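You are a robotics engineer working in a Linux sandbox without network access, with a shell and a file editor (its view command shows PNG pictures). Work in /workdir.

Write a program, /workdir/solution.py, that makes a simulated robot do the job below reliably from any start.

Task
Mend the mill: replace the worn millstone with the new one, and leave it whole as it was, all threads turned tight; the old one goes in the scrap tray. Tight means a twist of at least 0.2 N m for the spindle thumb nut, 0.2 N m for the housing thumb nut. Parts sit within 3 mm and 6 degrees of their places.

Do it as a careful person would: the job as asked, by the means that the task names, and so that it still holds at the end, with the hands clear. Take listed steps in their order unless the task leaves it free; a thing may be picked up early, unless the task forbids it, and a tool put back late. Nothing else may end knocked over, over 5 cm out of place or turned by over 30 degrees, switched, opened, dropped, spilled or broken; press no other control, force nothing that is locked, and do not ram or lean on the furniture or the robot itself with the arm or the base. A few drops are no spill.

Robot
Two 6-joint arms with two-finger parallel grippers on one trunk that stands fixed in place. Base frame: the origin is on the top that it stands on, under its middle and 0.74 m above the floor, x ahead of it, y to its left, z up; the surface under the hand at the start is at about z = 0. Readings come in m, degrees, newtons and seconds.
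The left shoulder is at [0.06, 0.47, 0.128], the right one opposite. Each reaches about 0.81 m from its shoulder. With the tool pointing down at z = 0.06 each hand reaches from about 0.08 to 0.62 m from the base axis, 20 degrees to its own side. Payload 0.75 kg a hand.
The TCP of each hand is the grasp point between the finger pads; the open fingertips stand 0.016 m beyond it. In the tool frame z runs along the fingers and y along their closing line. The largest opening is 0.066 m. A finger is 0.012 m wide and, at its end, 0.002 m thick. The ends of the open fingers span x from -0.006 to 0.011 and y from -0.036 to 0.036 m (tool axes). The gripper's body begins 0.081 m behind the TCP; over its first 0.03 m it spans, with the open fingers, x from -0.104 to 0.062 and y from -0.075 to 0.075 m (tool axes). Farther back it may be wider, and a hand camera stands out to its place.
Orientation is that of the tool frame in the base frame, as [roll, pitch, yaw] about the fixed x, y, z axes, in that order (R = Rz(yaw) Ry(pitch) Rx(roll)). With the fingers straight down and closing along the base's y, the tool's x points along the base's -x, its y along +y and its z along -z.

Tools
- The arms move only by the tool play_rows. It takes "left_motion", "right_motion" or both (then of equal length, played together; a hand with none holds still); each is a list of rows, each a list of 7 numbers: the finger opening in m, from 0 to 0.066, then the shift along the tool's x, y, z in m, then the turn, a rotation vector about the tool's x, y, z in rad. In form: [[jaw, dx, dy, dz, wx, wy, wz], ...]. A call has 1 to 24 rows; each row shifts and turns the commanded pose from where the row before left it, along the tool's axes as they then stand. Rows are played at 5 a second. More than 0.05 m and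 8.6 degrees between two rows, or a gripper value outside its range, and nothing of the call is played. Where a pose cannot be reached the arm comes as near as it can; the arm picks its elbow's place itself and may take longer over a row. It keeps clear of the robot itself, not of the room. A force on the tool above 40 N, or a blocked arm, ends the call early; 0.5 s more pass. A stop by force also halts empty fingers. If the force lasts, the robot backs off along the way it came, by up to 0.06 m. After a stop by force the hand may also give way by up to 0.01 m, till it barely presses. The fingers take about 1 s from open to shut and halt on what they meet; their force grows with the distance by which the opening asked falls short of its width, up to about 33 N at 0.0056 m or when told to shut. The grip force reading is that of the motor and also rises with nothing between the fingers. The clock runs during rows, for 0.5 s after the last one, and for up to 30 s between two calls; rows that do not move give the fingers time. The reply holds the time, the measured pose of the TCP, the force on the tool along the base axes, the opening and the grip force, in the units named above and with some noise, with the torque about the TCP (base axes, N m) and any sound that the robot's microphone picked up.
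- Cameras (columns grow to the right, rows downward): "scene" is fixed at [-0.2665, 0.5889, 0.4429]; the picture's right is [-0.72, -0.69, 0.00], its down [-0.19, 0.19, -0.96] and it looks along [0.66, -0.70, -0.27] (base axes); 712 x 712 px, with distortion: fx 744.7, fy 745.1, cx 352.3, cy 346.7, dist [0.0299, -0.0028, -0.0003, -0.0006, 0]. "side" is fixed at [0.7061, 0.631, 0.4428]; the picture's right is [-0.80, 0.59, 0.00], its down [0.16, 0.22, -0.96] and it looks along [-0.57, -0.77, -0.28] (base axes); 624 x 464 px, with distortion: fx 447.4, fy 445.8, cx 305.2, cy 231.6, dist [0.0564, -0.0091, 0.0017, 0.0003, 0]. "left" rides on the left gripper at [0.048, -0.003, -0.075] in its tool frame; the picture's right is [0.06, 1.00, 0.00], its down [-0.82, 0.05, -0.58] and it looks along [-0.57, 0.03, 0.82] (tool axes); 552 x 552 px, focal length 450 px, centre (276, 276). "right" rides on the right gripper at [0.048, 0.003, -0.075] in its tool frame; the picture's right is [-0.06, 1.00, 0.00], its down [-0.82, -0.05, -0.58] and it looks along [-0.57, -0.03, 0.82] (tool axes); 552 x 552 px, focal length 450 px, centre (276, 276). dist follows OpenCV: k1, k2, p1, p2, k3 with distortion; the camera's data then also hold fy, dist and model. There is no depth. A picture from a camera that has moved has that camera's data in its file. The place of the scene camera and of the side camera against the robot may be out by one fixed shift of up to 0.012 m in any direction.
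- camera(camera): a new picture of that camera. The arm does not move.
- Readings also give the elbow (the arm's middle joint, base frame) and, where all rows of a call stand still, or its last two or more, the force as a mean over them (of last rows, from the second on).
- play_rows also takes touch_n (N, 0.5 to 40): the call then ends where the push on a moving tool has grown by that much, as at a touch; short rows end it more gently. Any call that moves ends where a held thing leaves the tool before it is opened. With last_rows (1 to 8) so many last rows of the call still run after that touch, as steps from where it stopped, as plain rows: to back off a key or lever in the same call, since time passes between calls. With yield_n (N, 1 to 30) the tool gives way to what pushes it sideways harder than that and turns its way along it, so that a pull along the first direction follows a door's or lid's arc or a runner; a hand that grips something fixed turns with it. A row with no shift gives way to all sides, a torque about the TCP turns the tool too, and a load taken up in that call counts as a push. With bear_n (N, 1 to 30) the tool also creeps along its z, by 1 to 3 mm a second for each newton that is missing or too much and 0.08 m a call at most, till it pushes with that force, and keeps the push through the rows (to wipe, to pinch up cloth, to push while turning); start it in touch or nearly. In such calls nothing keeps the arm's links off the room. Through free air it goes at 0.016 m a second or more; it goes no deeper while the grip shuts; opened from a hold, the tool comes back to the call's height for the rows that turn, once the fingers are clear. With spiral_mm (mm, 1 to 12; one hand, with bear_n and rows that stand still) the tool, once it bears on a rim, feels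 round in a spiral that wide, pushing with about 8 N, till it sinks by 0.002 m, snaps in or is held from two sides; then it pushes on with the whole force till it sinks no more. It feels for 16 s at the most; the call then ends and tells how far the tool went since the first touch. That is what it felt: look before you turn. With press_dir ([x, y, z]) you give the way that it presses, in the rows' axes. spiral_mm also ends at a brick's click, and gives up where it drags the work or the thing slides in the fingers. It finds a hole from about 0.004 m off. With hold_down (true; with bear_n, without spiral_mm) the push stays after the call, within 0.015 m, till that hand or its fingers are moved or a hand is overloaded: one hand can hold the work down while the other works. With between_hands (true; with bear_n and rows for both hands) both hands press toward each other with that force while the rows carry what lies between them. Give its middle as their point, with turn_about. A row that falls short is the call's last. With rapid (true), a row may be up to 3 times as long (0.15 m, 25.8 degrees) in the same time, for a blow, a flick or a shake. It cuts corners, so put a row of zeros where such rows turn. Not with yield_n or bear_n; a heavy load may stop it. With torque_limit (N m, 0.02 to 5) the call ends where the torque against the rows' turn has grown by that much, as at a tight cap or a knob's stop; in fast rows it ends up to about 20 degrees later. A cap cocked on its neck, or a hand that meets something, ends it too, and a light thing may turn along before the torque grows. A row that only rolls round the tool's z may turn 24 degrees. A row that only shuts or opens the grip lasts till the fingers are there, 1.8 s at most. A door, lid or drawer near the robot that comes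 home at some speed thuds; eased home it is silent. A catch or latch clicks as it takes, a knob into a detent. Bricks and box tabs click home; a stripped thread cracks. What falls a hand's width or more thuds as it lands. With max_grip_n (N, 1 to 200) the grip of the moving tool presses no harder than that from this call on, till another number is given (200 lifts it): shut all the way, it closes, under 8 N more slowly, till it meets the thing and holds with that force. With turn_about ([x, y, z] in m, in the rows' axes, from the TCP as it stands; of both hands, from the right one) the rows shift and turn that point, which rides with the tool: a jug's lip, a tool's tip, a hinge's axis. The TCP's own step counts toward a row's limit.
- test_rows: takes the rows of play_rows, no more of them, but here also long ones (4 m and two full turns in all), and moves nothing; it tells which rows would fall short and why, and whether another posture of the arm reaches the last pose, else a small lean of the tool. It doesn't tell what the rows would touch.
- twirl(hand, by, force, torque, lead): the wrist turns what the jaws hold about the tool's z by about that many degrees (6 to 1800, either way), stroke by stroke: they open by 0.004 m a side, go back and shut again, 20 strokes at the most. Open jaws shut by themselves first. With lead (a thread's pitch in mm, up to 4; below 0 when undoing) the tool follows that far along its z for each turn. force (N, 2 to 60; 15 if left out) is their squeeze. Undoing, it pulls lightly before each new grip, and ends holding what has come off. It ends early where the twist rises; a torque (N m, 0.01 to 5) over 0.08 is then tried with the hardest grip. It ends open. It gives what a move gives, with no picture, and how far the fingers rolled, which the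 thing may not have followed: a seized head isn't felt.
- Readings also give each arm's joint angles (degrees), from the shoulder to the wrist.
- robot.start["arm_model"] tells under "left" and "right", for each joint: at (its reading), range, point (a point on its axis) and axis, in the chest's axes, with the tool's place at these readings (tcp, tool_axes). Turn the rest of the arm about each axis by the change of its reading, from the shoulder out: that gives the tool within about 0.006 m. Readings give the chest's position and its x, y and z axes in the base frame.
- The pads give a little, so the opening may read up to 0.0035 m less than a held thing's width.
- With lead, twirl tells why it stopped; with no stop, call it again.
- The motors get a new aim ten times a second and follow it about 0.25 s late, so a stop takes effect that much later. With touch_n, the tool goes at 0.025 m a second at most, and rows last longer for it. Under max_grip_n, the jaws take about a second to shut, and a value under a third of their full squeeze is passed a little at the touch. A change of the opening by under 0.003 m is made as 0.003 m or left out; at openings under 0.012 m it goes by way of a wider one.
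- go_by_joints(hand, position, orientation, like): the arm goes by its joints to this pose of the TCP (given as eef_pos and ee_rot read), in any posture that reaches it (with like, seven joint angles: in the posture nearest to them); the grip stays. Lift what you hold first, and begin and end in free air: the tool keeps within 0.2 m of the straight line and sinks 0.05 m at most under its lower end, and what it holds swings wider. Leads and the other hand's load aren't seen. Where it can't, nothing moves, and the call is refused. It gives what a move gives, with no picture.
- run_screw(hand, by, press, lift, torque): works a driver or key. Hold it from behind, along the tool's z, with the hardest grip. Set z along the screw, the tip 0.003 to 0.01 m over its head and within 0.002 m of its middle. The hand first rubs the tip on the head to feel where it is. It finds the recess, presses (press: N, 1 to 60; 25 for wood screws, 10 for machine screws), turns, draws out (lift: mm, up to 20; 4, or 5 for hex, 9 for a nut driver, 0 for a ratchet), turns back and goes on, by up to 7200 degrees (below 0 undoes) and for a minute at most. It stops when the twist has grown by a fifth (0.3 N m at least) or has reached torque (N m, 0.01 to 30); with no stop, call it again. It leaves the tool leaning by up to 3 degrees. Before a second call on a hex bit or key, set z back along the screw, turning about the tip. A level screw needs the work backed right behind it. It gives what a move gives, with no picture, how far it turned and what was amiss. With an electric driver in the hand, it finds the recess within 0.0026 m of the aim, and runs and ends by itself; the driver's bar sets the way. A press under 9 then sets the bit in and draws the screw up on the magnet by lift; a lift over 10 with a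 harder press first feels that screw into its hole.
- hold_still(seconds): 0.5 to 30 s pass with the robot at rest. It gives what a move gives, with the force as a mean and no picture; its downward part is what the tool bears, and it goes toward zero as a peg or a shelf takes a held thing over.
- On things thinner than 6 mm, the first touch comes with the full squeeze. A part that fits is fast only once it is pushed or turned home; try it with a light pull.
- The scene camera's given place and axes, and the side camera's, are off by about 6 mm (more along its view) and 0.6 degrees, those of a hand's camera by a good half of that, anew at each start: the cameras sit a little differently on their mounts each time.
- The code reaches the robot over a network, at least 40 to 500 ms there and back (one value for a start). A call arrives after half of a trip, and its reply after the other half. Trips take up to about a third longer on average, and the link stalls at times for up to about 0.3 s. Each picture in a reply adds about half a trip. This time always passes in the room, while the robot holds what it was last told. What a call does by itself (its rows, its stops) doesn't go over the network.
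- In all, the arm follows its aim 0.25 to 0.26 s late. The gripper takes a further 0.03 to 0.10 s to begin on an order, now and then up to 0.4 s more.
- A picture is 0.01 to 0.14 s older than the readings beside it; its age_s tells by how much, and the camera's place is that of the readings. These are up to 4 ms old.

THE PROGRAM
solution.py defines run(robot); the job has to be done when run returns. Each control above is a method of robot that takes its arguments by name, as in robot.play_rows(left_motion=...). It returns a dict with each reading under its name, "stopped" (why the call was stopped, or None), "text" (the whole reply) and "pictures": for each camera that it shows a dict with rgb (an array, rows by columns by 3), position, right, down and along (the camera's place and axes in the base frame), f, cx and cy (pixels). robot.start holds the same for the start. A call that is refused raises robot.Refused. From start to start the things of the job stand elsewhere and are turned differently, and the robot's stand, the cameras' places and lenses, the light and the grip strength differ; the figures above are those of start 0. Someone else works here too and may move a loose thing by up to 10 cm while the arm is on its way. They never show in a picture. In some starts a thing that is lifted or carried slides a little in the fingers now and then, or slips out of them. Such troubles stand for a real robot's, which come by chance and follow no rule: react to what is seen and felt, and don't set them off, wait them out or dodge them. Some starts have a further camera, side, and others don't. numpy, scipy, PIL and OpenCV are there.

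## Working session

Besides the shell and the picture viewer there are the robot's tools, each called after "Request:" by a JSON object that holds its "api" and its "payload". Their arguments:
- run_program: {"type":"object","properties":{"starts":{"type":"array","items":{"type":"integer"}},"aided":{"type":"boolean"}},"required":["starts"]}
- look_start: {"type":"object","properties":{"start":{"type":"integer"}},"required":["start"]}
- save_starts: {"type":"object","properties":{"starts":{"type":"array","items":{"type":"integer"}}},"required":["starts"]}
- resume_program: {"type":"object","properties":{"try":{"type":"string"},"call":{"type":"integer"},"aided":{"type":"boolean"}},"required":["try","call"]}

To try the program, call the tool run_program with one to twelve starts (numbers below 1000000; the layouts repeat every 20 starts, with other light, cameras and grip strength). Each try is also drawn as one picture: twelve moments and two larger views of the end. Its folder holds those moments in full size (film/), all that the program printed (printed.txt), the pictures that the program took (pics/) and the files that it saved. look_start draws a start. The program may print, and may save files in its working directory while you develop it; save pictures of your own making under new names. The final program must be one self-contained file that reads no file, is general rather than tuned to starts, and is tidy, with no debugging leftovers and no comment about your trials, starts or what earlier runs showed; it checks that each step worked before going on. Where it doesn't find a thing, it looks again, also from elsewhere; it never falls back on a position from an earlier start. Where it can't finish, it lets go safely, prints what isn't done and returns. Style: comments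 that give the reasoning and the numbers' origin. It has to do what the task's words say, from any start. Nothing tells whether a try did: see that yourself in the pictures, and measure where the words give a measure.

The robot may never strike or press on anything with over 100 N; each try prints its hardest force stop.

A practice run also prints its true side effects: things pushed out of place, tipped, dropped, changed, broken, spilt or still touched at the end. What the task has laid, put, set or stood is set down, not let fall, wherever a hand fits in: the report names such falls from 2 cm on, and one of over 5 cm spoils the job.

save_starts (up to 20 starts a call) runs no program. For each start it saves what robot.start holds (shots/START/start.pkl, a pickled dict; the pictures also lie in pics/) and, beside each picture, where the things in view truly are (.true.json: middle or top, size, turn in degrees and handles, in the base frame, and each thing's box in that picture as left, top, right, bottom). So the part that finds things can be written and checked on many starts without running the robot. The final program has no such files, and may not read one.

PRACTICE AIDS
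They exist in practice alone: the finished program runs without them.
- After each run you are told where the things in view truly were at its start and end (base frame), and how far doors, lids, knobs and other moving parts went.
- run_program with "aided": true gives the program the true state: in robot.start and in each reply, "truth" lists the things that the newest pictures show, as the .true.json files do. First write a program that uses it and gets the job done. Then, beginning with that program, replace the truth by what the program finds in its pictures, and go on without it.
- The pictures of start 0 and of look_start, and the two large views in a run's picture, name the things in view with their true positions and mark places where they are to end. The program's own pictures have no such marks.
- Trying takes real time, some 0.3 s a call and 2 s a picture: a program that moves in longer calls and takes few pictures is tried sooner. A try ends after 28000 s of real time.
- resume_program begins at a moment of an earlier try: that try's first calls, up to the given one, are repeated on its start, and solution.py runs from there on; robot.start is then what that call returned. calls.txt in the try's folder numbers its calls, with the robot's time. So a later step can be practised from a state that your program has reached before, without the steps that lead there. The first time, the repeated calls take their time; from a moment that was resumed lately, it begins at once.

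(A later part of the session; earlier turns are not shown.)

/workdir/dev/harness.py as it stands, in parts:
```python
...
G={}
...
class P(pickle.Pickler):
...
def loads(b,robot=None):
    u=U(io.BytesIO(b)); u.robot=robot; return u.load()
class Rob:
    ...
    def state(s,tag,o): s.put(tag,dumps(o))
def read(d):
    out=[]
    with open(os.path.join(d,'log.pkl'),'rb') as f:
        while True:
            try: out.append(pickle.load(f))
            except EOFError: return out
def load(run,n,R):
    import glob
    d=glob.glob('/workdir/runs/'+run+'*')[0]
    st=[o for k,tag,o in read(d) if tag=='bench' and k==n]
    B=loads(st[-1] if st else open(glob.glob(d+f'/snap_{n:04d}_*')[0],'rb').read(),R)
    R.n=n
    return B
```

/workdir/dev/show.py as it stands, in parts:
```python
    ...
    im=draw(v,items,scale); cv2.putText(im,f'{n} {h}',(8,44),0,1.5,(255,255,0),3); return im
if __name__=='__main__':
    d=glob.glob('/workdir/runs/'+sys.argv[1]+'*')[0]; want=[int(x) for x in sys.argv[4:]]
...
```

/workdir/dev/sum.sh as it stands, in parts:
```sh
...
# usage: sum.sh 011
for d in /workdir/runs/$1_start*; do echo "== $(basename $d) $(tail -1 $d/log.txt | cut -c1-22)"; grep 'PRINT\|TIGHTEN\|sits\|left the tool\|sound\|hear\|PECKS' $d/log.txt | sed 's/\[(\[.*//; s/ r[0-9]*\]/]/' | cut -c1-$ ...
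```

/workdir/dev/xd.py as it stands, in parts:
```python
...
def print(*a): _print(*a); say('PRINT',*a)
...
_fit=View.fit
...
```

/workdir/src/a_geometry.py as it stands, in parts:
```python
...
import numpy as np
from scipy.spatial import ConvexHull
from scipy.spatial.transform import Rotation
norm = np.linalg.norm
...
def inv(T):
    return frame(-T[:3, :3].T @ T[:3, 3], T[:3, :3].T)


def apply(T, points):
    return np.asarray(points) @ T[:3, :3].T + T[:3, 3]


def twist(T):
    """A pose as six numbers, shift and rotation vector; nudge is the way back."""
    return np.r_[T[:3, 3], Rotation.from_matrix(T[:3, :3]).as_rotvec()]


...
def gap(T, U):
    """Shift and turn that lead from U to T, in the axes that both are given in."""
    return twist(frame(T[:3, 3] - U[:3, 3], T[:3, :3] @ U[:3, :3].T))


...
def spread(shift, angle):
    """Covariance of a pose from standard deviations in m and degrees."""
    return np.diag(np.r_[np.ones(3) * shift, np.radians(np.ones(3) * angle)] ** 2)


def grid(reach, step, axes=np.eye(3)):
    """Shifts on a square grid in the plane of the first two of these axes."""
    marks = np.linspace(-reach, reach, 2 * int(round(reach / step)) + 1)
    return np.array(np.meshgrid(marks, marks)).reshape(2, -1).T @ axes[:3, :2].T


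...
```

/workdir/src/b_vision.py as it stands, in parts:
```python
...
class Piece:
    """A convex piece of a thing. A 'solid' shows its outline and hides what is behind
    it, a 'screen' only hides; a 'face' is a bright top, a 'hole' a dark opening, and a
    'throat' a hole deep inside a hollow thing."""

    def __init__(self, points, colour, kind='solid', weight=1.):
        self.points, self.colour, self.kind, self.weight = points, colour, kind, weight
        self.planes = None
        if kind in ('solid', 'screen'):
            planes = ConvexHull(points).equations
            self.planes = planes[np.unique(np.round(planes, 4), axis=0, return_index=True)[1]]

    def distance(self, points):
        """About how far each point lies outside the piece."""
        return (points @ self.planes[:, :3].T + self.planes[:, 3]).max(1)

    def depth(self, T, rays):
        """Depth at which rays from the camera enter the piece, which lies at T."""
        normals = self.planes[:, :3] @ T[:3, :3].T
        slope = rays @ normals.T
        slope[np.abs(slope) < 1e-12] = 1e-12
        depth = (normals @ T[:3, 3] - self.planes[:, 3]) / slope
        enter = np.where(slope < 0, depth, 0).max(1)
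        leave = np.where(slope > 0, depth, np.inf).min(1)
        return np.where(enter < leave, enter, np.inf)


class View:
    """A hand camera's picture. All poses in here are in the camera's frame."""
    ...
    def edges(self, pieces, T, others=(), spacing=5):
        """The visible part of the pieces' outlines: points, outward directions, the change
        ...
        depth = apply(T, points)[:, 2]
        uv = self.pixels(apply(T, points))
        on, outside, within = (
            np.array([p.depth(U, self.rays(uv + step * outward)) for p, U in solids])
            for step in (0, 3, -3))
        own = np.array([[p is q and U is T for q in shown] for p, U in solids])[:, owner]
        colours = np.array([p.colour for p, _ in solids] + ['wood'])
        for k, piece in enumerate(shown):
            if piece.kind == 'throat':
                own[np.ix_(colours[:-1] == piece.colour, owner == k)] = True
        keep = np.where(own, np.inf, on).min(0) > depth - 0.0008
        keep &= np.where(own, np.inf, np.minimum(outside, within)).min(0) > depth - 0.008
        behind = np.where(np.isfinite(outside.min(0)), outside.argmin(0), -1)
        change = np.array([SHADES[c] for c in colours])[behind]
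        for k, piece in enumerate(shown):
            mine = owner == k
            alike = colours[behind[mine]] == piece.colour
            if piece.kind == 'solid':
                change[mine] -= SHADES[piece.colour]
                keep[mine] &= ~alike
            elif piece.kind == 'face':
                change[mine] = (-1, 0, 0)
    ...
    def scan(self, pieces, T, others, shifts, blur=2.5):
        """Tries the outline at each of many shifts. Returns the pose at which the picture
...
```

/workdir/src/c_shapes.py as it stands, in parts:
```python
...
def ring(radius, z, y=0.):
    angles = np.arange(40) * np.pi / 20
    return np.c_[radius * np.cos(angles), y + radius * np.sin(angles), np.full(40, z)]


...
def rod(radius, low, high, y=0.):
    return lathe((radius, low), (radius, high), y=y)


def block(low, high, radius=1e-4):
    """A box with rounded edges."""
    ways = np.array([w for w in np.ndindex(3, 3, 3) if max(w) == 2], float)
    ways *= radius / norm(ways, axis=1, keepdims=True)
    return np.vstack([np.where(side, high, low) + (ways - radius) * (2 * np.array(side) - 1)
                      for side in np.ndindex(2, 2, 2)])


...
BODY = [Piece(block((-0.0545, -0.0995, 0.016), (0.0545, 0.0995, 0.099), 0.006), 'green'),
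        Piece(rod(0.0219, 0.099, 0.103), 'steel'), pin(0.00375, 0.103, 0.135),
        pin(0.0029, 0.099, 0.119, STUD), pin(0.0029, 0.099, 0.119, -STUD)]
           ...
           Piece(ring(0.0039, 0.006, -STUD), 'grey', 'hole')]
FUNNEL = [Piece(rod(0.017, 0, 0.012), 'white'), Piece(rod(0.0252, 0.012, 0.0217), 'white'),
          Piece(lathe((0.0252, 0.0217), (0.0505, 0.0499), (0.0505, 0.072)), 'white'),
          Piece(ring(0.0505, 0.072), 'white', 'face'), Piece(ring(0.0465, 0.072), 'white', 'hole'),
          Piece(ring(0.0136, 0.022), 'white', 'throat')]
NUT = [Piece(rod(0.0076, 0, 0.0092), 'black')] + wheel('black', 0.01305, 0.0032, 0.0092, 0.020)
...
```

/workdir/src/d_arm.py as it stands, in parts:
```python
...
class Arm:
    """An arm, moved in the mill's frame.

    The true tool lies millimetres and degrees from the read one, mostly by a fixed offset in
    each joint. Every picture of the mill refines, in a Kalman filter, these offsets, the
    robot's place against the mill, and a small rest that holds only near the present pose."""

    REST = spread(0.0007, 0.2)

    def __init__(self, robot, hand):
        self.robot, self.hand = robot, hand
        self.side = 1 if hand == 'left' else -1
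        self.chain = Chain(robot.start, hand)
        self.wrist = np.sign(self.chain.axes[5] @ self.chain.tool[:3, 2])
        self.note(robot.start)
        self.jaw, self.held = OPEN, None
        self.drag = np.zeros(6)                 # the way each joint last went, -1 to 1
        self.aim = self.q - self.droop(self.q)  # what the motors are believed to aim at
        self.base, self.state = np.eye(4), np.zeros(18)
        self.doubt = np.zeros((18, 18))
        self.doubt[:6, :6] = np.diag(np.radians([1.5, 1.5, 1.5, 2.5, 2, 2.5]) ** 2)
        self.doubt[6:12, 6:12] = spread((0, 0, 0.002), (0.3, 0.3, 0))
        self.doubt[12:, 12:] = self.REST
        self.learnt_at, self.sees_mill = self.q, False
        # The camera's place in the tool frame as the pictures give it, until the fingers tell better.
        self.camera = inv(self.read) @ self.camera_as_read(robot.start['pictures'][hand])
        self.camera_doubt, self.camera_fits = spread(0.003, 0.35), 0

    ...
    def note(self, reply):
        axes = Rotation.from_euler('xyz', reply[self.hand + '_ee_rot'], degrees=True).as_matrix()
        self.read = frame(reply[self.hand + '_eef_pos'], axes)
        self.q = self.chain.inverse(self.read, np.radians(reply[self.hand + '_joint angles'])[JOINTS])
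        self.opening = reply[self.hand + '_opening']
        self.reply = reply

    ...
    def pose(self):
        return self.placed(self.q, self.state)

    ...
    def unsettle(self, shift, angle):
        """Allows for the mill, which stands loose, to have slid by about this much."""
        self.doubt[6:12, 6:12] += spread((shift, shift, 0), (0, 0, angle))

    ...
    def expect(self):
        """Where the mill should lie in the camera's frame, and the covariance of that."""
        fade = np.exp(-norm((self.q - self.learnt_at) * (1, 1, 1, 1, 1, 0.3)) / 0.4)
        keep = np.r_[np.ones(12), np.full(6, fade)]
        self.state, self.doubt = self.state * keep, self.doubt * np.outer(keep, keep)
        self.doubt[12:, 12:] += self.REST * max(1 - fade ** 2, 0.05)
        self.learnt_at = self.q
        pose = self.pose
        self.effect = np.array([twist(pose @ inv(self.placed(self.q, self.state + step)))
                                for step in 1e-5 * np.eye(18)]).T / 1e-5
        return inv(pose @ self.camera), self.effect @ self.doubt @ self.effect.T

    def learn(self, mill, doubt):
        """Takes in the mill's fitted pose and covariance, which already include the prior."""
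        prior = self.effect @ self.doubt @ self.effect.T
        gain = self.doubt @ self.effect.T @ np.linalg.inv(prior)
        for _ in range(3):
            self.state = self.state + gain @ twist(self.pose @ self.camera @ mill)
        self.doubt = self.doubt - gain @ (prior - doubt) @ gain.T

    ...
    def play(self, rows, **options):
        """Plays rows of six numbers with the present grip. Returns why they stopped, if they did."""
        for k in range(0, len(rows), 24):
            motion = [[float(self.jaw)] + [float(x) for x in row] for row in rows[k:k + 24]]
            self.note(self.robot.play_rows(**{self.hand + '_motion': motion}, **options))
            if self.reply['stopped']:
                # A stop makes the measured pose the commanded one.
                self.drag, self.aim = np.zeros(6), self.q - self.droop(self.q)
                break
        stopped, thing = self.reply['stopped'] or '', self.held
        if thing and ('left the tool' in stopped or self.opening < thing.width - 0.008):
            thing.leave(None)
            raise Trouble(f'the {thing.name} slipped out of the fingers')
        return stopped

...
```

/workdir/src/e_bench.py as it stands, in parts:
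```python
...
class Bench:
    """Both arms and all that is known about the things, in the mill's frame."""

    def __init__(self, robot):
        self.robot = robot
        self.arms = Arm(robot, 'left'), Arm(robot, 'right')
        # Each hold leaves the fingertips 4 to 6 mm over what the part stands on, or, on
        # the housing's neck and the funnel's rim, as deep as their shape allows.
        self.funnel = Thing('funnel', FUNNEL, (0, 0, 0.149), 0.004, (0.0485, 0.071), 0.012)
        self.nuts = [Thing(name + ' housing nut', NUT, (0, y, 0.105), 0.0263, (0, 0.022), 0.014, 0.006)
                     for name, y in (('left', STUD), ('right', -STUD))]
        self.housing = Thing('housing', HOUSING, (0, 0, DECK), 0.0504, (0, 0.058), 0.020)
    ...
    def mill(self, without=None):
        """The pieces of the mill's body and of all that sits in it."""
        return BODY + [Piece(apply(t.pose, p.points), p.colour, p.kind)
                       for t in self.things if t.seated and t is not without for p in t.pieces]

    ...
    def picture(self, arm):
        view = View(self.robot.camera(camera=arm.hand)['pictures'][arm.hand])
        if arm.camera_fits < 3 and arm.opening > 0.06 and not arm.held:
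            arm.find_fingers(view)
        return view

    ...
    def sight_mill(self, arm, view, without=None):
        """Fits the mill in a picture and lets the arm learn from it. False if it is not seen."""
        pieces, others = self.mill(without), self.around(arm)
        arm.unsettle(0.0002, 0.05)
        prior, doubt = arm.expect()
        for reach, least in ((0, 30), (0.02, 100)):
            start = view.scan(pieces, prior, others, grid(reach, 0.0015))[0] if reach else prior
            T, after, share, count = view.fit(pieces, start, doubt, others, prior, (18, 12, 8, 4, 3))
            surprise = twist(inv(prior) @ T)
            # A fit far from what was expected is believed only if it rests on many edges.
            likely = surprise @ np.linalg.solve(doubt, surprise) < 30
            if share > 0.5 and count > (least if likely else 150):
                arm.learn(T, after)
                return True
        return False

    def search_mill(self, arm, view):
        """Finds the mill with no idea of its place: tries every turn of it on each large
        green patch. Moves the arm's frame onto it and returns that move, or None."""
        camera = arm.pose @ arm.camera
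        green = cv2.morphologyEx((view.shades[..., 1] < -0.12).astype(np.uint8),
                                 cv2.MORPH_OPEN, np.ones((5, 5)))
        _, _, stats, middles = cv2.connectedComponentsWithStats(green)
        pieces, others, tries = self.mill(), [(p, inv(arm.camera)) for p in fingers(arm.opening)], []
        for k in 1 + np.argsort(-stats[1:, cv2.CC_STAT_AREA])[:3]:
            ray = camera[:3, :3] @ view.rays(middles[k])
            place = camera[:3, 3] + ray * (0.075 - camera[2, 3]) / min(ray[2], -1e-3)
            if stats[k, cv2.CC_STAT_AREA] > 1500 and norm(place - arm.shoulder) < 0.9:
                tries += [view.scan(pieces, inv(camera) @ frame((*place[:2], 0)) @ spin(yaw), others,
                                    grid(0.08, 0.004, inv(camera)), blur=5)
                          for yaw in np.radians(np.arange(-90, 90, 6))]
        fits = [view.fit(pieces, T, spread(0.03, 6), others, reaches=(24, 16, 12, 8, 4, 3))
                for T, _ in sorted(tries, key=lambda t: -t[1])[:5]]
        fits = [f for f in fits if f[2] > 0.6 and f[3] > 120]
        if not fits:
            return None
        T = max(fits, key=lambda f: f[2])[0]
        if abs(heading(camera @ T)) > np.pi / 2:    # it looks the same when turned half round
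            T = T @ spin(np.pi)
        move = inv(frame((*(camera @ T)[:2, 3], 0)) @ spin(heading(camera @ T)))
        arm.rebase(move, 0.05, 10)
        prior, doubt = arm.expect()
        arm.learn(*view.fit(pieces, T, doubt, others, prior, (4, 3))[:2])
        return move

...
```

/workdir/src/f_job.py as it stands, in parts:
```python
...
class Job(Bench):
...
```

View /workdir/dev/m.png

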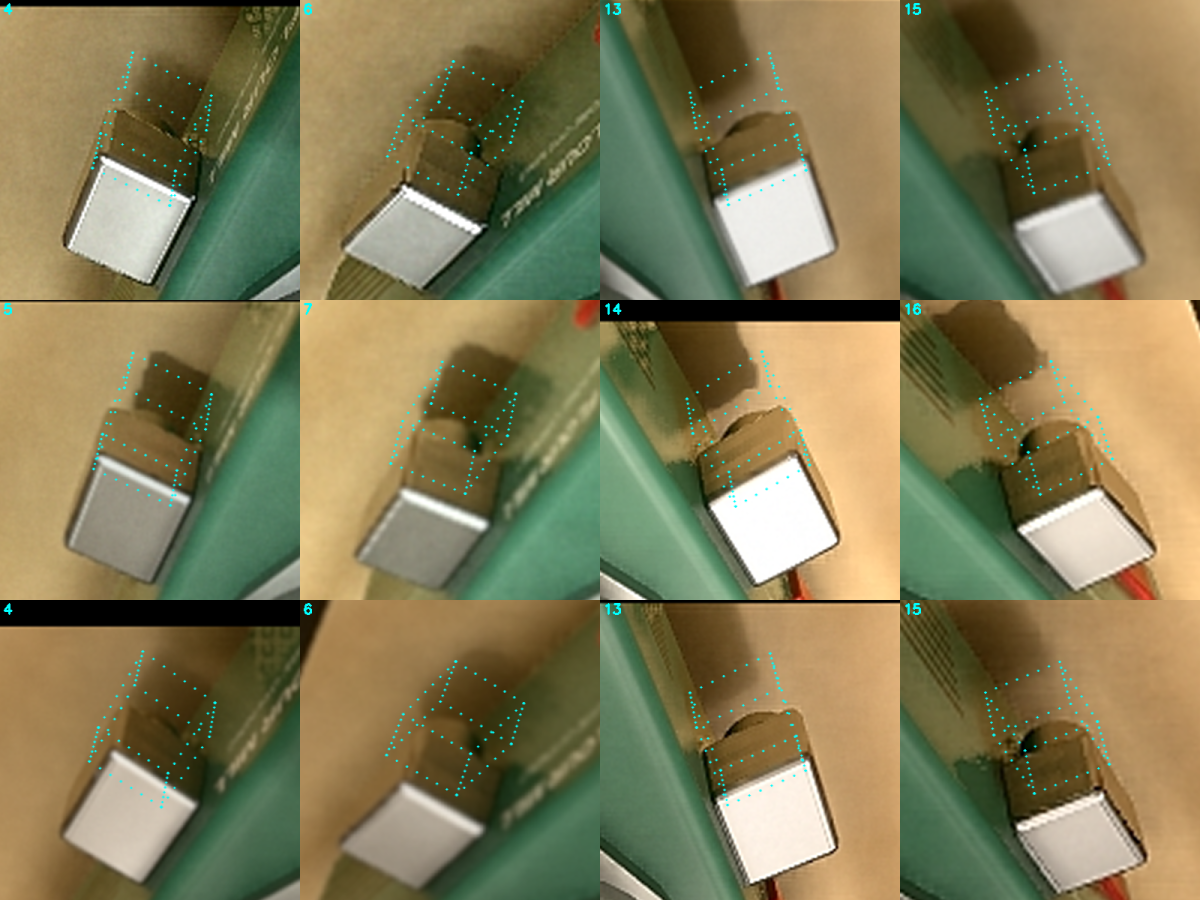

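```bash
cd /workdir; cp -r src dev/src_v2; cat > dev/ed.py <<'E'
def sub(f,a,b):
    f='/workdir/src/'+f; s=open(f).read(); assert s.count(a)==1,(f,a,s.count(a)); open(f,'w').write(s.replace(a,b))
E
cd dev; python3 - <<'E'
from ed import sub
sub('c_shapes.py',"""        Piece(rod(0.0219, 0.099, 0.103), 'steel'), pin""","""        Piece(block((-0.078, -0.014, 0.05), (-0.054, 0.014, 0.083)), 'steel', 'screen'),
        Piece(rod(0.0219, 0.099, 0.103), 'steel'), pin""")
sub('c_shapes.py',"""FUNNEL = [""","""# The funnel's rim is white on white, and its edges vanish in some light, so they count little.
FUNNEL = [""")
sub('c_shapes.py',"""          Piece(ring(0.0505, 0.072), 'white', 'face'), Piece(ring(0.0465, 0.072), 'white', 'hole'),
""","""          Piece(ring(0.0505, 0.072), 'white', 'face', 0.3), Piece(ring(0.0465, 0.072), 'white', 'hole', 0.3),
""")
sub('b_vision.py',"""            if piece.kind == 'throat':
                own[np.ix_(colours[:-1] == piece.colour, owner == k)] = True
""","""            if piece.kind == 'throat':
                rays = self.rays(uv[owner == k])
                for j in np.flatnonzero(colours[:-1] == piece.colour):
                    entry = apply(inv(T), rays * np.minimum(on[j, owner == k], 9)[:, None])
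                    own[j, owner == k] = entry[:, 2] > solids[j][0].points[:, 2].max() - 1e-4
""")
sub('b_vision.py',"'throat' a hole deep inside a hollow thing.","'throat' a hole that is seen through the open top of a solid.")
sub('e_bench.py',"Piece(apply(t.pose, p.points), p.colour, p.kind)","Piece(apply(t.pose, p.points), p.colour, p.kind, p.weight)")
sub('e_bench.py',"""        arm.unsettle(0.0002, 0.05)
        prior, doubt = arm.expect()
        for reach, least in ((0, 30), (0.02, 100)):
            start = view.scan(pieces, prior, others, grid(reach, 0.0015))[0] if reach else prior
            T, after, share, count = view.fit(pieces, start, doubt, others, prior, (18, 12, 8, 4, 3))
            surprise = twist(inv(prior) @ T)
            # A fit far from what was expected is believed only if it rests on many edges.
            likely = surprise @ np.linalg.solve(doubt, surprise) < 30
            if share > 0.5 and count > (least if likely else 150):
                arm.learn(T, after)
                return True
        return False
""","""        prior = arm.expect()
        doubt = arm.blur(arm.doubt)
        T, after, share, count = view.fit(pieces, prior, doubt, others, prior, (18, 12, 8, 4, 3))
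        surprise = twist(inv(prior) @ T)
        odd = surprise @ np.linalg.solve(doubt, surprise) > 25
        if odd or share < 0.75:
            # The mill may have slid, or the arm have learnt amiss. A fit with a looser prior
            # is believed if it rests on many edges and is clearly the better.
            doubt = arm.blur(arm.doubt + arm.SLACK)
            starts = T, view.scan(pieces, prior, others, grid(0.02, 0.0015))[0]
            loose = max((view.fit(pieces, start, doubt, others, prior, (24, 18, 12, 8, 4, 3))
                         for start in starts), key=lambda fit: fit[2])
            if loose[2] > max(0 if odd else share + 0.06, 0.5) and loose[3] > 120:
                arm.doubt = arm.doubt + arm.SLACK
                (T, after, share, count), odd = loose, False
        seen = share > 0.5 and count > 30 and not odd
        if seen:
            arm.learn(T, after)
        return seen
""")
sub('e_bench.py',"""        prior, doubt = arm.expect()
        arm.learn(*view.fit(pieces, T, doubt, others, prior, (4, 3))[:2])
""","""        prior = arm.expect()
        arm.learn(*view.fit(pieces, T, arm.blur(arm.doubt), others, prior, (4, 3))[:2])
        arm.doubt = arm.doubt + arm.SLACK       # a view from this far can be a degree out
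""")
sub('e_bench.py',"if f[2] > 0.6 and f[3] > 120]","if f[2] > 0.58 and f[3] > 120]")
sub('d_arm.py',"""    REST = spread(0.0007, 0.2)
""","""    REST = spread(0.0007, 0.2)
    OFFSETS = np.diag(np.radians([1.5, 1.5, 1.5, 2.5, 2, 2.5]) ** 2)
    # What is added to the doubt when a picture does not agree with the filter.
    SLACK = block_diag(OFFSETS / 6, spread((0.004, 0.004, 0.001), (0.15, 0.15, 1)), np.zeros((6, 6)))
""")
sub('d_arm.py',"""        self.doubt = np.zeros((18, 18))
        self.doubt[:6, :6] = np.diag(np.radians([1.5, 1.5, 1.5, 2.5, 2, 2.5]) ** 2)
        self.doubt[6:12, 6:12] = spread((0, 0, 0.002), (0.3, 0.3, 0))
        self.doubt[12:, 12:] = self.REST
""","""        self.doubt = block_diag(self.OFFSETS, spread((0, 0, 0.002), (0.3, 0.3, 0)), self.REST)
""")
sub('d_arm.py','''frame, and the covariance of that."""
''','''frame."""
        self.unsettle(0.0002, 0.05)
''')
sub('d_arm.py',"""        return inv(pose @ self.camera), self.effect @ self.doubt @ self.effect.T
""",'''        return inv(pose @ self.camera)

    def blur(self, doubt):
        """The covariance of the mill's expected pose, from that of the filter's state."""
        return self.effect @ doubt @ self.effect.T
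''')
sub('d_arm.py',"prior = self.effect @ self.doubt @ self.effect.T","prior = self.blur(self.doubt)")
sub('a_geometry.py',"from scipy.spatial import ConvexHull","from scipy.linalg import block_diag\nfrom scipy.spatial import ConvexHull")
E
cat > replay.py <<'E'
"Replays the pictures of recorded runs through the present mill filter. usage: replay.py [-v] [-n last] runs"
from lib import *
import harness,re,multiprocessing
cv2.setNumThreads(1)
harness.G.update(globals())
def err(T,U):
    d=gap(T,U); return np.r_[d[:3]*1e3,np.degrees(d[3:])]
FITS=[]; _fit=View.fit
def fit(v,*a,**k): r=_fit(v,*a,**k); FITS.append(r); return r
View.fit=fit
def adopt(B,O):
    for t,o in zip(B.things,O.things):
        t.pose,t.seated,t.taken,t.last=o.pose,o.seated,o.taken,o.last; t.holder=B.arms[O.arms.index(o.holder)] if o.holder else None
    for a,o in zip(B.arms,O.arms): a.held=B.things[O.things.index(o.held)] if o.held else None
def play(run,last=999):
    d=glob.glob('/workdir/runs/'+run+'*')[0]; L=harness.read(d); txt=open(d+'/log.txt').read()
    searches={int(x) for x in re.findall(r'\[(\d+) \S+ \S+ search_mill',txt)}
    class R:
        start=L[0][2]
        def camera(camera): return R.pic
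    B=Job(R); h=None
    for n,tag,o in L:
        if n>last: break
        if tag=='play_rows':
            for a in B.arms:
                if a.hand+'_motion' in o[0]: a.note(o[1])
        if tag=='camera': h=o[0]['camera']; R.pic=o[1]
        if tag=='bench' and h:
            O=harness.loads(o); adopt(B,O); a=B.arms[h=='right']; h=None; v=B.picture(a); FITS.clear()
            if not a.sees_mill: a.sees_mill=B.search_mill(a,v) is not None; yield n,B,a,v,'search',a.sees_mill,np.zeros(6),O; continue
            p=a.pose; ok=B.sight_mill(a,v); v.world,v.arm=inv(a.pose@a.camera),a
            yield n,B,a,v,'look',ok,err(a.pose,p),O
def one(run):
    out=[]; E=[]; miss=[]; loose=[]; sh=[]
    for n,B,a,v,kind,ok,e,O in play(run,LAST):
        f=FITS[-1] if kind=='search' and FITS else FITS[0] if FITS else (0,0,0,0)
        if V: out.append(f'{n} {a.hand[0]} {kind} {ok} {[(round(x[2],2),int(x[3])) for x in FITS[-3:]]} {np.round(e,1)} vs old {np.round(err(a.pose,O.arms[a.hand=="right"].pose),1)}')
        if kind=='look' and ok and n>20 and norm(a.pose[:2,3])<0.1: E.append(e)
        if ok: sh.append(max(x[2] for x in FITS[-3:]))
        if not ok and (kind=='search' or f[3]>40): miss.append(n)
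    E=np.array(E).reshape(-1,6)
    out.append(f'{run} rms {np.sqrt((E**2).mean(0))} max {np.abs(E).max(0) if len(E) else 0} lowest shares {np.sort(sh)[:3]} missed {miss}')
    return '\n'.join(out)
if __name__=='__main__':
    args=sys.argv[1:]; V='-v' in args; LAST=999
    if V: args.remove('-v')
    if '-n' in args: i=args.index('-n'); LAST=int(args[i+1]); del args[i:i+2]
    runs=sorted(os.path.basename(d) for x in args for d in glob.glob('/workdir/runs/'+x+'*'))
    with multiprocessing.Pool(2) as P:
        for r in P.imap(one,runs): print(r,flush=True)
E
export OMP_NUM_THREADS=1 OPENBLAS_NUM_THREADS=1; python3 replay.py -v -n 60 011_start43
```

```text
2 l search True [(np.float64(0.72), 238), (np.float64(0.72), 236), (np.float64(0.68), 222)] [0. 0. 0. 0. 0. 0.] vs old [-309.8   45.3   -3.2    4.    -0.    -1.1]
4 l look True [(np.float64(0.76), 283)] [ 4.7 -2.2 -0.3  0.3  0.2  0.1] vs old [-1.3  0.4 -0.3 -0.1 -0.2  0.2]
6 l look True [(np.float64(0.72), 332), (np.float64(0.71), 327), (np.float64(0.71), 325)] [ 1.5 -1.8  0.2  0.2  0.2 -0.1] vs old [-0.4  0.1 -0.2 -0.1 -0.1  0.1]
8 l look True [(np.float64(0.76), 207)] [-0.8  0.2  1.  -0.   0.  -0.1] vs old [-0.5  0.1 -0.3 -0.  -0.1  0.1]
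10 l look False [(0.0, 0), (0.0, 0), (0.0, 0)] [ 0.1 -0.1 -0.1  0.  -0.   0. ] vs old [-0.6  0.4 -0.3  0.  -0.1  0.1]
13 r search True [(np.float64(0.67), 253), (np.float64(0.36), 153), (np.float64(0.67), 252)] [0. 0. 0. 0. 0. 0.] vs old [-322.1   37.1    2.3    3.9    2.3    0.3]
15 r look True [(np.float64(0.66), 214), (np.float64(0.62), 202), (np.float64(0.62), 204)] [ 1.6 -0.9  0.9 -0.   0.1  0.3] vs old [ 0.7 -6.8  0.6  1.8  0.2  0. ]
17 r look True [(np.float64(0.66), 292), (np.float64(0.66), 292), (np.float64(0.66), 292)] [-0.3  0.8 -0.8 -0.1 -0.   0. ] vs old [ 0.6 -6.5  1.5  1.7 -0.1 -0.2]
19 r look True [(np.float64(0.77), 214)] [-0.4 -0.5  1.1  0.   0.  -0. ] vs old [-2.6 -6.  -2.9  1.5 -0.2 -0.2]
21 r look False [(0.0, 0), (0.0, 0), (0.0, 0)] [ 0.2  0.1 -0.1 -0.   0.   0. ] vs old [-2.5 -7.4 -2.8  1.3 -0.8 -0.1]
23 r look True [(np.float64(0.66), 414), (np.float64(0.66), 414), (np.float64(0.66), 414)] [-0.2 -0.3  0.3  0.1 -0.  -0. ] vs old [ 0.2 -7.3  0.1  1.7 -0.1 -0.1]
25 r look True [(np.float64(0.71), 244), (np.float64(0.71), 241), (np.float64(0.71), 241)] [ 0.2  0.4  0.  -0.   0.   0.1] vs old [-0.2 -6.1 -0.4  1.6  0.2 -0. ]
27 r look True [(np.float64(0.79), 250)] [-0.2 -0.5 -0.4  0.   0.3 -0.2] vs old [ 1.  -8.4  0.5  1.6 -0.  -0.2]
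29 r look True [(np.float64(0.78), 216)] [-0.1 -0.3  0.4 -0.  -0.2  0.1] vs old [-2.6 -5.8 -2.6  1.4 -0.1 -0.2]
31 r look True [(np.float64(0.79), 38)] [ 0.1  0.  -0.2 -0.   0.  -0.1] vs old [-1.2 -6.8 -1.3  1.4 -0.5 -0.2]
33 r look True [(np.float64(0.75), 157)] [ 0.4  0.2  0.1  0.1  0.2 -0.1] vs old [ 1.4 -6.4  1.5  1.5 -0.  -0.1]
36 l look True [(np.float64(0.71), 325), (np.float64(0.68), 312), (np.float64(0.69), 314)] [ 0.4 -0.4 -0.2  0.1  0.1  0. ] vs old [-0.3  0.  -0.2 -0.  -0.1  0.1]
38 l look True [(np.float64(0.76), 205)] [-0.4  0.3  0.6 -0.  -0.  -0. ] vs old [-0.4  0.  -0.2 -0.  -0.1  0. ]
40 l look False [(0.0, 0), (0.0, 0), (0.0, 0)] [ 0.1 -0.1 -0.  -0.  -0.   0. ] vs old [-0.4  0.3 -0.3  0.  -0.1  0.1]
43 r look True [(np.float64(0.66), 180), (np.float64(0.64), 174), (np.float64(0.64), 173)] [-0.1  0.4 -0.6 -0.1 -0.1  0.1] vs old [-0.6 -6.2 -0.5  1.4 -0.1 -0.2]
45 r look True [(np.float64(0.67), 143), (np.float64(0.67), 144), (np.float64(0.66), 143)] [ 0.2 -0.   0.3  0.1 -0.1 -0. ] vs old [ 1.8 -7.3 -1.9  1.4 -0.1  1.4]
47 r look True [(np.float64(0.64), 170), (np.float64(0.63), 167), (np.float64(0.63), 167)] [ 0.1  0.3 -0.3 -0.1  0.   0. ] vs old [ 0.8 -7.  -0.8  1.3 -0.1  1.3]
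49 r look True [(np.float64(0.72), 113), (np.float64(0.72), 113), (np.float64(0.72), 113)] [ 0.1 -0.4  0.5  0.  -0.1 -0.1] vs old [ 2.8 -7.3 -3.2  1.3 -0.1  1.2]
51 r look False [(0.0, 0), (0.0, 0), (0.0, 0)] [-0.   0.1 -0.1  0.   0.   0. ] vs old [ 4.1 -5.1 -3.2  1.2 -0.5  1.2]
53 r look True [(np.float64(0.75), 163)] [ 0.1  0.   0.2  0.   0.2 -0.1] vs old [ 0.5 -4.5  1.   1.4  0.1  1.2]
56 l look True [(np.float64(0.69), 320), (np.float64(0.68), 315), (np.float64(0.68), 315)] [ 0.4 -0.3 -0.   0.   0.1  0. ] vs old [-0.2  0.1 -0.1 -0.  -0.1  0. ]
58 l look True [(np.float64(0.73), 196), (np.float64(0.79), 211), (np.float64(0.79), 212)] [-0.4  0.4  0.4  0.  -0.  -0. ] vs old [-0.2 -0.  -0.2 -0.  -0.1  0. ]
60 l look False [(0.0, 0), (0.0, 0), (0.0, 0)] [ 0.1 -0.1 -0.1 -0.  -0.   0. ] vs old [-0.2  0.1 -0.2  0.  -0.1  0. ]
011_start43 rms [0.24 0.31 0.28 0.06 0.18 0.15] max [0.4  0.52 0.41 0.11 0.28 0.22] lowest shares [0.64 0.66 0.66] missed []
```

```bash
cd /workdir/dev; export OMP_NUM_THREADS=1 OPENBLAS_NUM_THREADS=1; python3 - <<'E'
import replay
from replay import *
# bias the first fit on purpose
for bias in (1.5,-2.5):
  for n,B,a,v,kind,ok,e,O in play('011_start43',35):
    if kind=='search' and a.hand=='right':
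        a.doubt=a.doubt-a.SLACK; a.doubt*=0.2; a.state[3]+=np.radians(bias); a.state[1]+=np.radians(bias/3)
    if a.hand=='right': print(n,kind,ok,[(round(float(x[2]),2),int(x[3])) for x in FITS[-3:]],np.round(e,1))
E
time python3 replay.py 011_ 010_start2[29] 010_start35
```

```text
13 search True [(0.67, 253), (0.36, 153), (0.67, 252)] [0. 0. 0. 0. 0. 0.]
15 look True [(0.2, 57), (0.29, 82), (0.65, 211)] [ 5.7 -4.3  4.  -0.1 -1.3 -0.3]
17 look True [(0.66, 294), (0.66, 292), (0.66, 292)] [-0.8  0.5 -1.2 -0.1 -0.1  0. ]
19 look True [(0.76, 213)] [-0.2 -0.5  0.8 -0.  -0.  -0.1]
21 look False [(0.0, 0), (0.0, 0), (0.0, 0)] [ 0.2  0.1 -0.1  0.   0.   0. ]
23 look True [(0.66, 414), (0.66, 414), (0.66, 414)] [-0.3 -0.2  0.4  0.1 -0.1 -0. ]
25 look True [(0.72, 245), (0.71, 241), (0.71, 241)] [ 0.2  0.4  0.  -0.  -0.   0.1]
27 look True [(0.79, 251)] [-0.4 -0.5 -0.4  0.   0.3 -0.2]
29 look True [(0.78, 216)] [-0.  -0.2  0.3 -0.  -0.2  0.1]
31 look True [(0.79, 38)] [-0.  -0.1 -0.2 -0.   0.  -0. ]
33 look True [(0.75, 157)] [ 0.4  0.2  0.2  0.1  0.1 -0.2]
13 search True [(0.67, 253), (0.36, 153), (0.67, 252)] [0. 0. 0. 0. 0. 0.]
15 look True [(0.07, 25), (0.18, 61), (0.59, 184)] [-10.    3.1  -2.5  -0.2   1.8   1. ]
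17 look True [(0.66, 293), (0.66, 292), (0.66, 292)] [ 3.4  1.6 -1.6 -0.1  0.4 -0.2]
19 look True [(0.77, 216)] [-2.9  1.   1.   0.3  0.3  0.1]
21 look False [(0.0, 0), (0.0, 0), (0.0, 0)] [ 0.  -0.  -0.  -0.1  0.  -0. ]
23 look True [(0.61, 390), (0.61, 387), (0.61, 387)] [ 1.5 -0.4 -1.5  0.   0.2 -0.1]
25 look True [(0.72, 246), (0.71, 241), (0.71, 241)] [-0.2  0.6  0.   0.1 -0.   0.2]
27 look True [(0.81, 256)] [ 0.3 -1.  -0.9  0.1  0.2 -0.2]
29 look True [(0.78, 214)] [-0.6 -0.   0.6 -0.1 -0.2  0.1]
31 look True [(0.88, 42)] [ 0.1 -0.1 -0.1 -0.1  0.  -0.1]
33 look True [(0.75, 156), (0.75, 157), (0.75, 157)] [ 0.8  0.2 -0.3  0.2  0.1 -0.1]
010_start22 rms [0.18 0.33 0.31 0.1  0.1  0.04] max [0.43 0.66 1.02 0.32 0.32 0.13] lowest shares [0.76 0.78 0.79] missed []
010_start29 rms [0.14 0.28 0.21 0.08 0.05 0.04] max [0.32 0.74 0.42 0.17 0.14 0.09] lowest shares [0.61 0.62 0.68] missed []
010_start35 rms [0.25 0.3  0.65 0.1  0.09 0.06] max [0.54 0.83 2.56 0.24 0.16 0.17] lowest shares [0.71 0.73 0.75] missed []
011_start40 rms [0.31 0.34 0.38 0.08 0.07 0.06] max [0.66 1.19 1.06 0.23 0.2  0.15] lowest shares [0.53 0.56 0.66] missed []
011_start41 rms [0.22 0.17 0.23 0.07 0.04 0.06] max [0.46 0.32 0.52 0.22 0.11 0.11] lowest shares [0.59 0.72 0.77] missed []
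011_start43 rms [0.26 0.3  0.23 0.07 0.18 0.11] max [0.4  0.52 0.41 0.11 0.28 0.22] lowest shares [0.62 0.63 0.64] missed []
011_start44 rms [0.3  0.45 0.41 0.18 0.14 0.09] max [0.96 1.63 1.62 0.78 0.49 0.31] lowest shares [0.59 0.68 0.7 ] missed []
011_start45 rms [0.31 0.32 0.57 0.1  0.1  0.06] max [0.67 0.75 2.99 0.38 0.28 0.14] lowest shares [0.68 0.69 0.71] missed []
011_start46 rms [0.39 0.27 0.35 0.12 0.24 0.1 ] max [1.52 0.62 1.2  0.5  1.06 0.44] lowest shares [0.55 0.66 0.68] missed []
011_start47 rms [0.29 0.52 0.3  0.08 0.14 0.11] max [0.92 1.3  0.88 0.21 0.48 0.44] lowest shares [0.68 0.69 0.72] missed []
011_start48 rms [0.36 0.48 0.56 0.24 0.1  0.08] max [0.93 1.28 2.06 1.07 0.35 0.26] lowest shares [0.66 0.66 0.66] missed [271]
011_start50 rms [0.36 0.43 0.48 0.17 0.21 0.09] max [1.35 1.4  1.44 0.61 0.87 0.39] lowest shares [0.69 0.74 0.76] missed []
011_start51 rms [0.54 0.53 0.52 0.13 0.24 0.08] max [1.94 2.37 2.04 0.5  1.02 0.34] lowest shares [0.61 0.75 0.76] missed []
011_start52 rms [0.28 0.26 0.22 0.07 0.09 0.07] max [1.01 0.64 0.52 0.21 0.21 0.16] lowest shares [0.52 0.55 0.68] missed []
011_start53 rms [0.27 0.5  0.31 0.17 0.11 0.06] max [0.88 1.33 1.05 0.68 0.28 0.21] lowest shares [0.74 0.75 0.78] missed []
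real	2m45.532s
user	5m23.600s
sys	0m4.063s
```

```bash
cd /workdir/dev; export OMP_NUM_THREADS=1 OPENBLAS_NUM_THREADS=1; python3 - <<'E'
import re
s=open('replay.py').read()
s=s.replace("if V: out.append(","if V or (n>20 and kind=='look' and ((ok and max(x[2] for x in FITS[-3:])<0.62) or np.abs(e/(1.5,1.5,2,.6,.6,.6)).max()>1)): out.append(").replace("(round(x[2],2),","(round(float(x[2]),2),").replace("{kind} {ok}","{kind} {ok} {a.held and a.held.name} {np.round(a.pose[:3,3]*1e3)}")
open('replay.py','w').write(s)
E
python3 replay.py 011_start4[0468] 011_start5
```

```text
28 l look True funnel [-42. -26. 236.] [(0.53, 33), (0.49, 30), (0.48, 29)] [-0.1  0.   0.  -0.   0.   0. ] vs old [ 0.1 -0.3 -0.1  0.1  0.   0.1]
315 l look True housing [-32.   0. 212.] [(0.56, 46), (0.38, 29), (0.38, 29)] [ 0.   0.  -0.4 -0.1  0.1  0. ] vs old [ 0.  -0.1 -0.   0.   0.  -0. ]
011_start40 rms [0.31 0.34 0.38 0.08 0.07 0.06] max [0.66 1.19 1.06 0.23 0.2  0.15] lowest shares [0.53 0.56 0.66] missed []
313 r look True housing [-32.  -0. 210.] [(0.59, 48), (0.56, 45), (0.49, 33)] [ 0.5 -0.4 -0.3 -0.  -0.1  0.1] vs old [ 0.2 -0.  -0.   0.   0.   0. ]
413 l look True left housing nut [ -0.  79. 177.] [(0.69, 154), (0.81, 179), (0.81, 179)] [-1.   1.6 -0.8 -0.8 -0.5  0.3] vs old [-0.9  1.4 -0.7 -0.8 -0.5  0.2]
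011_start44 rms [0.3  0.45 0.41 0.18 0.14 0.09] max [0.96 1.63 1.62 0.78 0.49 0.31] lowest shares [0.59 0.68 0.7 ] missed []
183 r look True None [ -91. -389.   78.] [(1.0, 31)] [ 1.9 -0.4  0.5  0.1 -0.1 -0.2] vs old [ 0.4  0.6 -0.2  0.   0.1  0. ]
332 l look True housing [-31.   0. 210.] [(0.55, 39), (0.25, 15), (0.43, 23)] [ 0.2  0.1  0.2 -0.  -0.1 -0.1] vs old [ 0.  -0.1 -0.1  0.1 -0.   0. ]
449 l look True left housing nut [ -0.  78. 174.] [(0.65, 147), (0.78, 175), (0.77, 174)] [-1.5  0.4 -1.2 -0.5 -1.1  0.4] vs old [-1.7  0.7 -0.7 -0.4 -0.9  0.3]
496 l look True None [ -3.  77. 168.] [(0.6, 216), (0.68, 244), (0.68, 245)] [ 0.6 -0.5  1.2  0.3  0.9 -0.2] vs old [-0.3  0.4  0.  -0.2 -0.2 -0. ]
011_start46 rms [0.39 0.27 0.35 0.12 0.24 0.1 ] max [1.52 0.62 1.2  0.5  1.06 0.44] lowest shares [0.55 0.66 0.68] missed []
37 l look True None [  2.  75. 183.] [(0.88, 301)] [ 0.3 -0.7  2.1 -0.2  0.   0.1] vs old [ 0.1 -0.  -0.   0.   0.1  0. ]
299 r look True right housing nut [  0. -77. 153.] [(0.62, 163), (0.75, 196), (0.78, 201)] [-0.3 -1.  -1.6  1.1 -0.2 -0.3] vs old [-0.5 -1.1 -1.4  1.  -0.2 -0.2]
358 r look True None [ -0. -78. 169.] [(0.68, 247), (0.78, 285), (0.78, 285)] [ 0.8  1.1  0.9 -0.7  0.3  0.2] vs old [ 0.2  0.  -0.3  0.4  0.1  0. ]
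011_start48 rms [0.36 0.48 0.56 0.24 0.1  0.08] max [0.93 1.28 2.06 1.07 0.35 0.26] lowest shares [0.66 0.66 0.66] missed [271]
295 r look True right housing nut [ -0. -76. 156.] [(0.73, 179), (0.81, 195), (0.81, 195)] [-1.3 -1.4 -1.3  0.6 -0.9 -0.1] vs old [-1.3 -1.3 -1.1  0.6 -0.8 -0.2]
356 r look True None [ -1. -77. 168.] [(0.64, 224), (0.84, 294), (0.84, 294)] [ 0.9  0.8  1.3 -0.6  0.9  0.4] vs old [ 0.1 -0.5  0.1  0.2 -0.   0.2]
011_start50 rms [0.36 0.43 0.48 0.17 0.21 0.09] max [1.35 1.4  1.44 0.61 0.87 0.39] lowest shares [0.69 0.74 0.76] missed []
22 l look True None [-40. -23. 247.] [(0.55, 169), (0.77, 266), (0.77, 266)] [-1.9  2.4  2.   0.1  0.   0.3] vs old [ 0.1  0.   0.4 -0.1  0.   0.2]
32 l look True funnel [-42. -25. 243.] [(0.61, 46), (0.59, 46), (0.59, 46)] [ 0.1  0.1  0.1 -0.  -0.   0.1] vs old [ 0.1  0.2  0.6 -0.1  0.   0.2]
182 l look True None [-104.  168.   88.] [(1.0, 102)] [-0.5 -1.5 -0.7  0.   0.  -0.1] vs old [-0.   0.2  0.2 -0.1  0.1 -0. ]
457 l look True left housing nut [ -1.  77. 176.] [(0.68, 158), (0.85, 198), (0.85, 198)] [-1.4  0.6 -0.9 -0.5 -0.9  0.1] vs old [-1.4  0.9 -0.8 -0.4 -0.8  0.1]
528 l look True None [ -2.  78. 169.] [(0.63, 224), (0.8, 279), (0.8, 279)] [ 0.8 -0.4  1.7  0.4  1.  -0.1] vs old [-0.2  0.4 -0.1 -0.2 -0.2 -0. ]
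011_start51 rms [0.54 0.53 0.52 0.13 0.24 0.08] max [1.94 2.37 2.04 0.5  1.02 0.34] lowest shares [0.61 0.75 0.76] missed []
28 l look True funnel [-42. -25. 241.] [(0.51, 31), (0.52, 31), (0.52, 31)] [-0.3  0.2 -0.1  0.   0.1  0. ] vs old [-0.1 -0.  -0.1  0.1  0.1  0.1]
313 l look True housing [-32.  -1. 210.] [(0.55, 48), (0.33, 26), (0.47, 36)] [ 0.  -0.2  0.5 -0.1 -0.  -0. ] vs old [-0.  -0.1 -0.   0.  -0.   0. ]
011_start52 rms [0.28 0.26 0.22 0.07 0.09 0.07] max [1.01 0.64 0.52 0.21 0.21 0.16] lowest shares [0.52 0.55 0.68] missed []
352 l look True left housing nut [  1.  79. 174.] [(0.7, 165), (0.87, 205), (0.87, 205)] [ 0.4  1.3 -0.3 -0.7  0.2  0.2] vs old [ 0.1  0.4 -0.6 -0.6  0.1  0. ]
011_start53 rms [0.27 0.5  0.31 0.17 0.11 0.06] max [0.88 1.33 1.05 0.68 0.28 0.21] lowest shares [0.74 0.75 0.78] missed []
```

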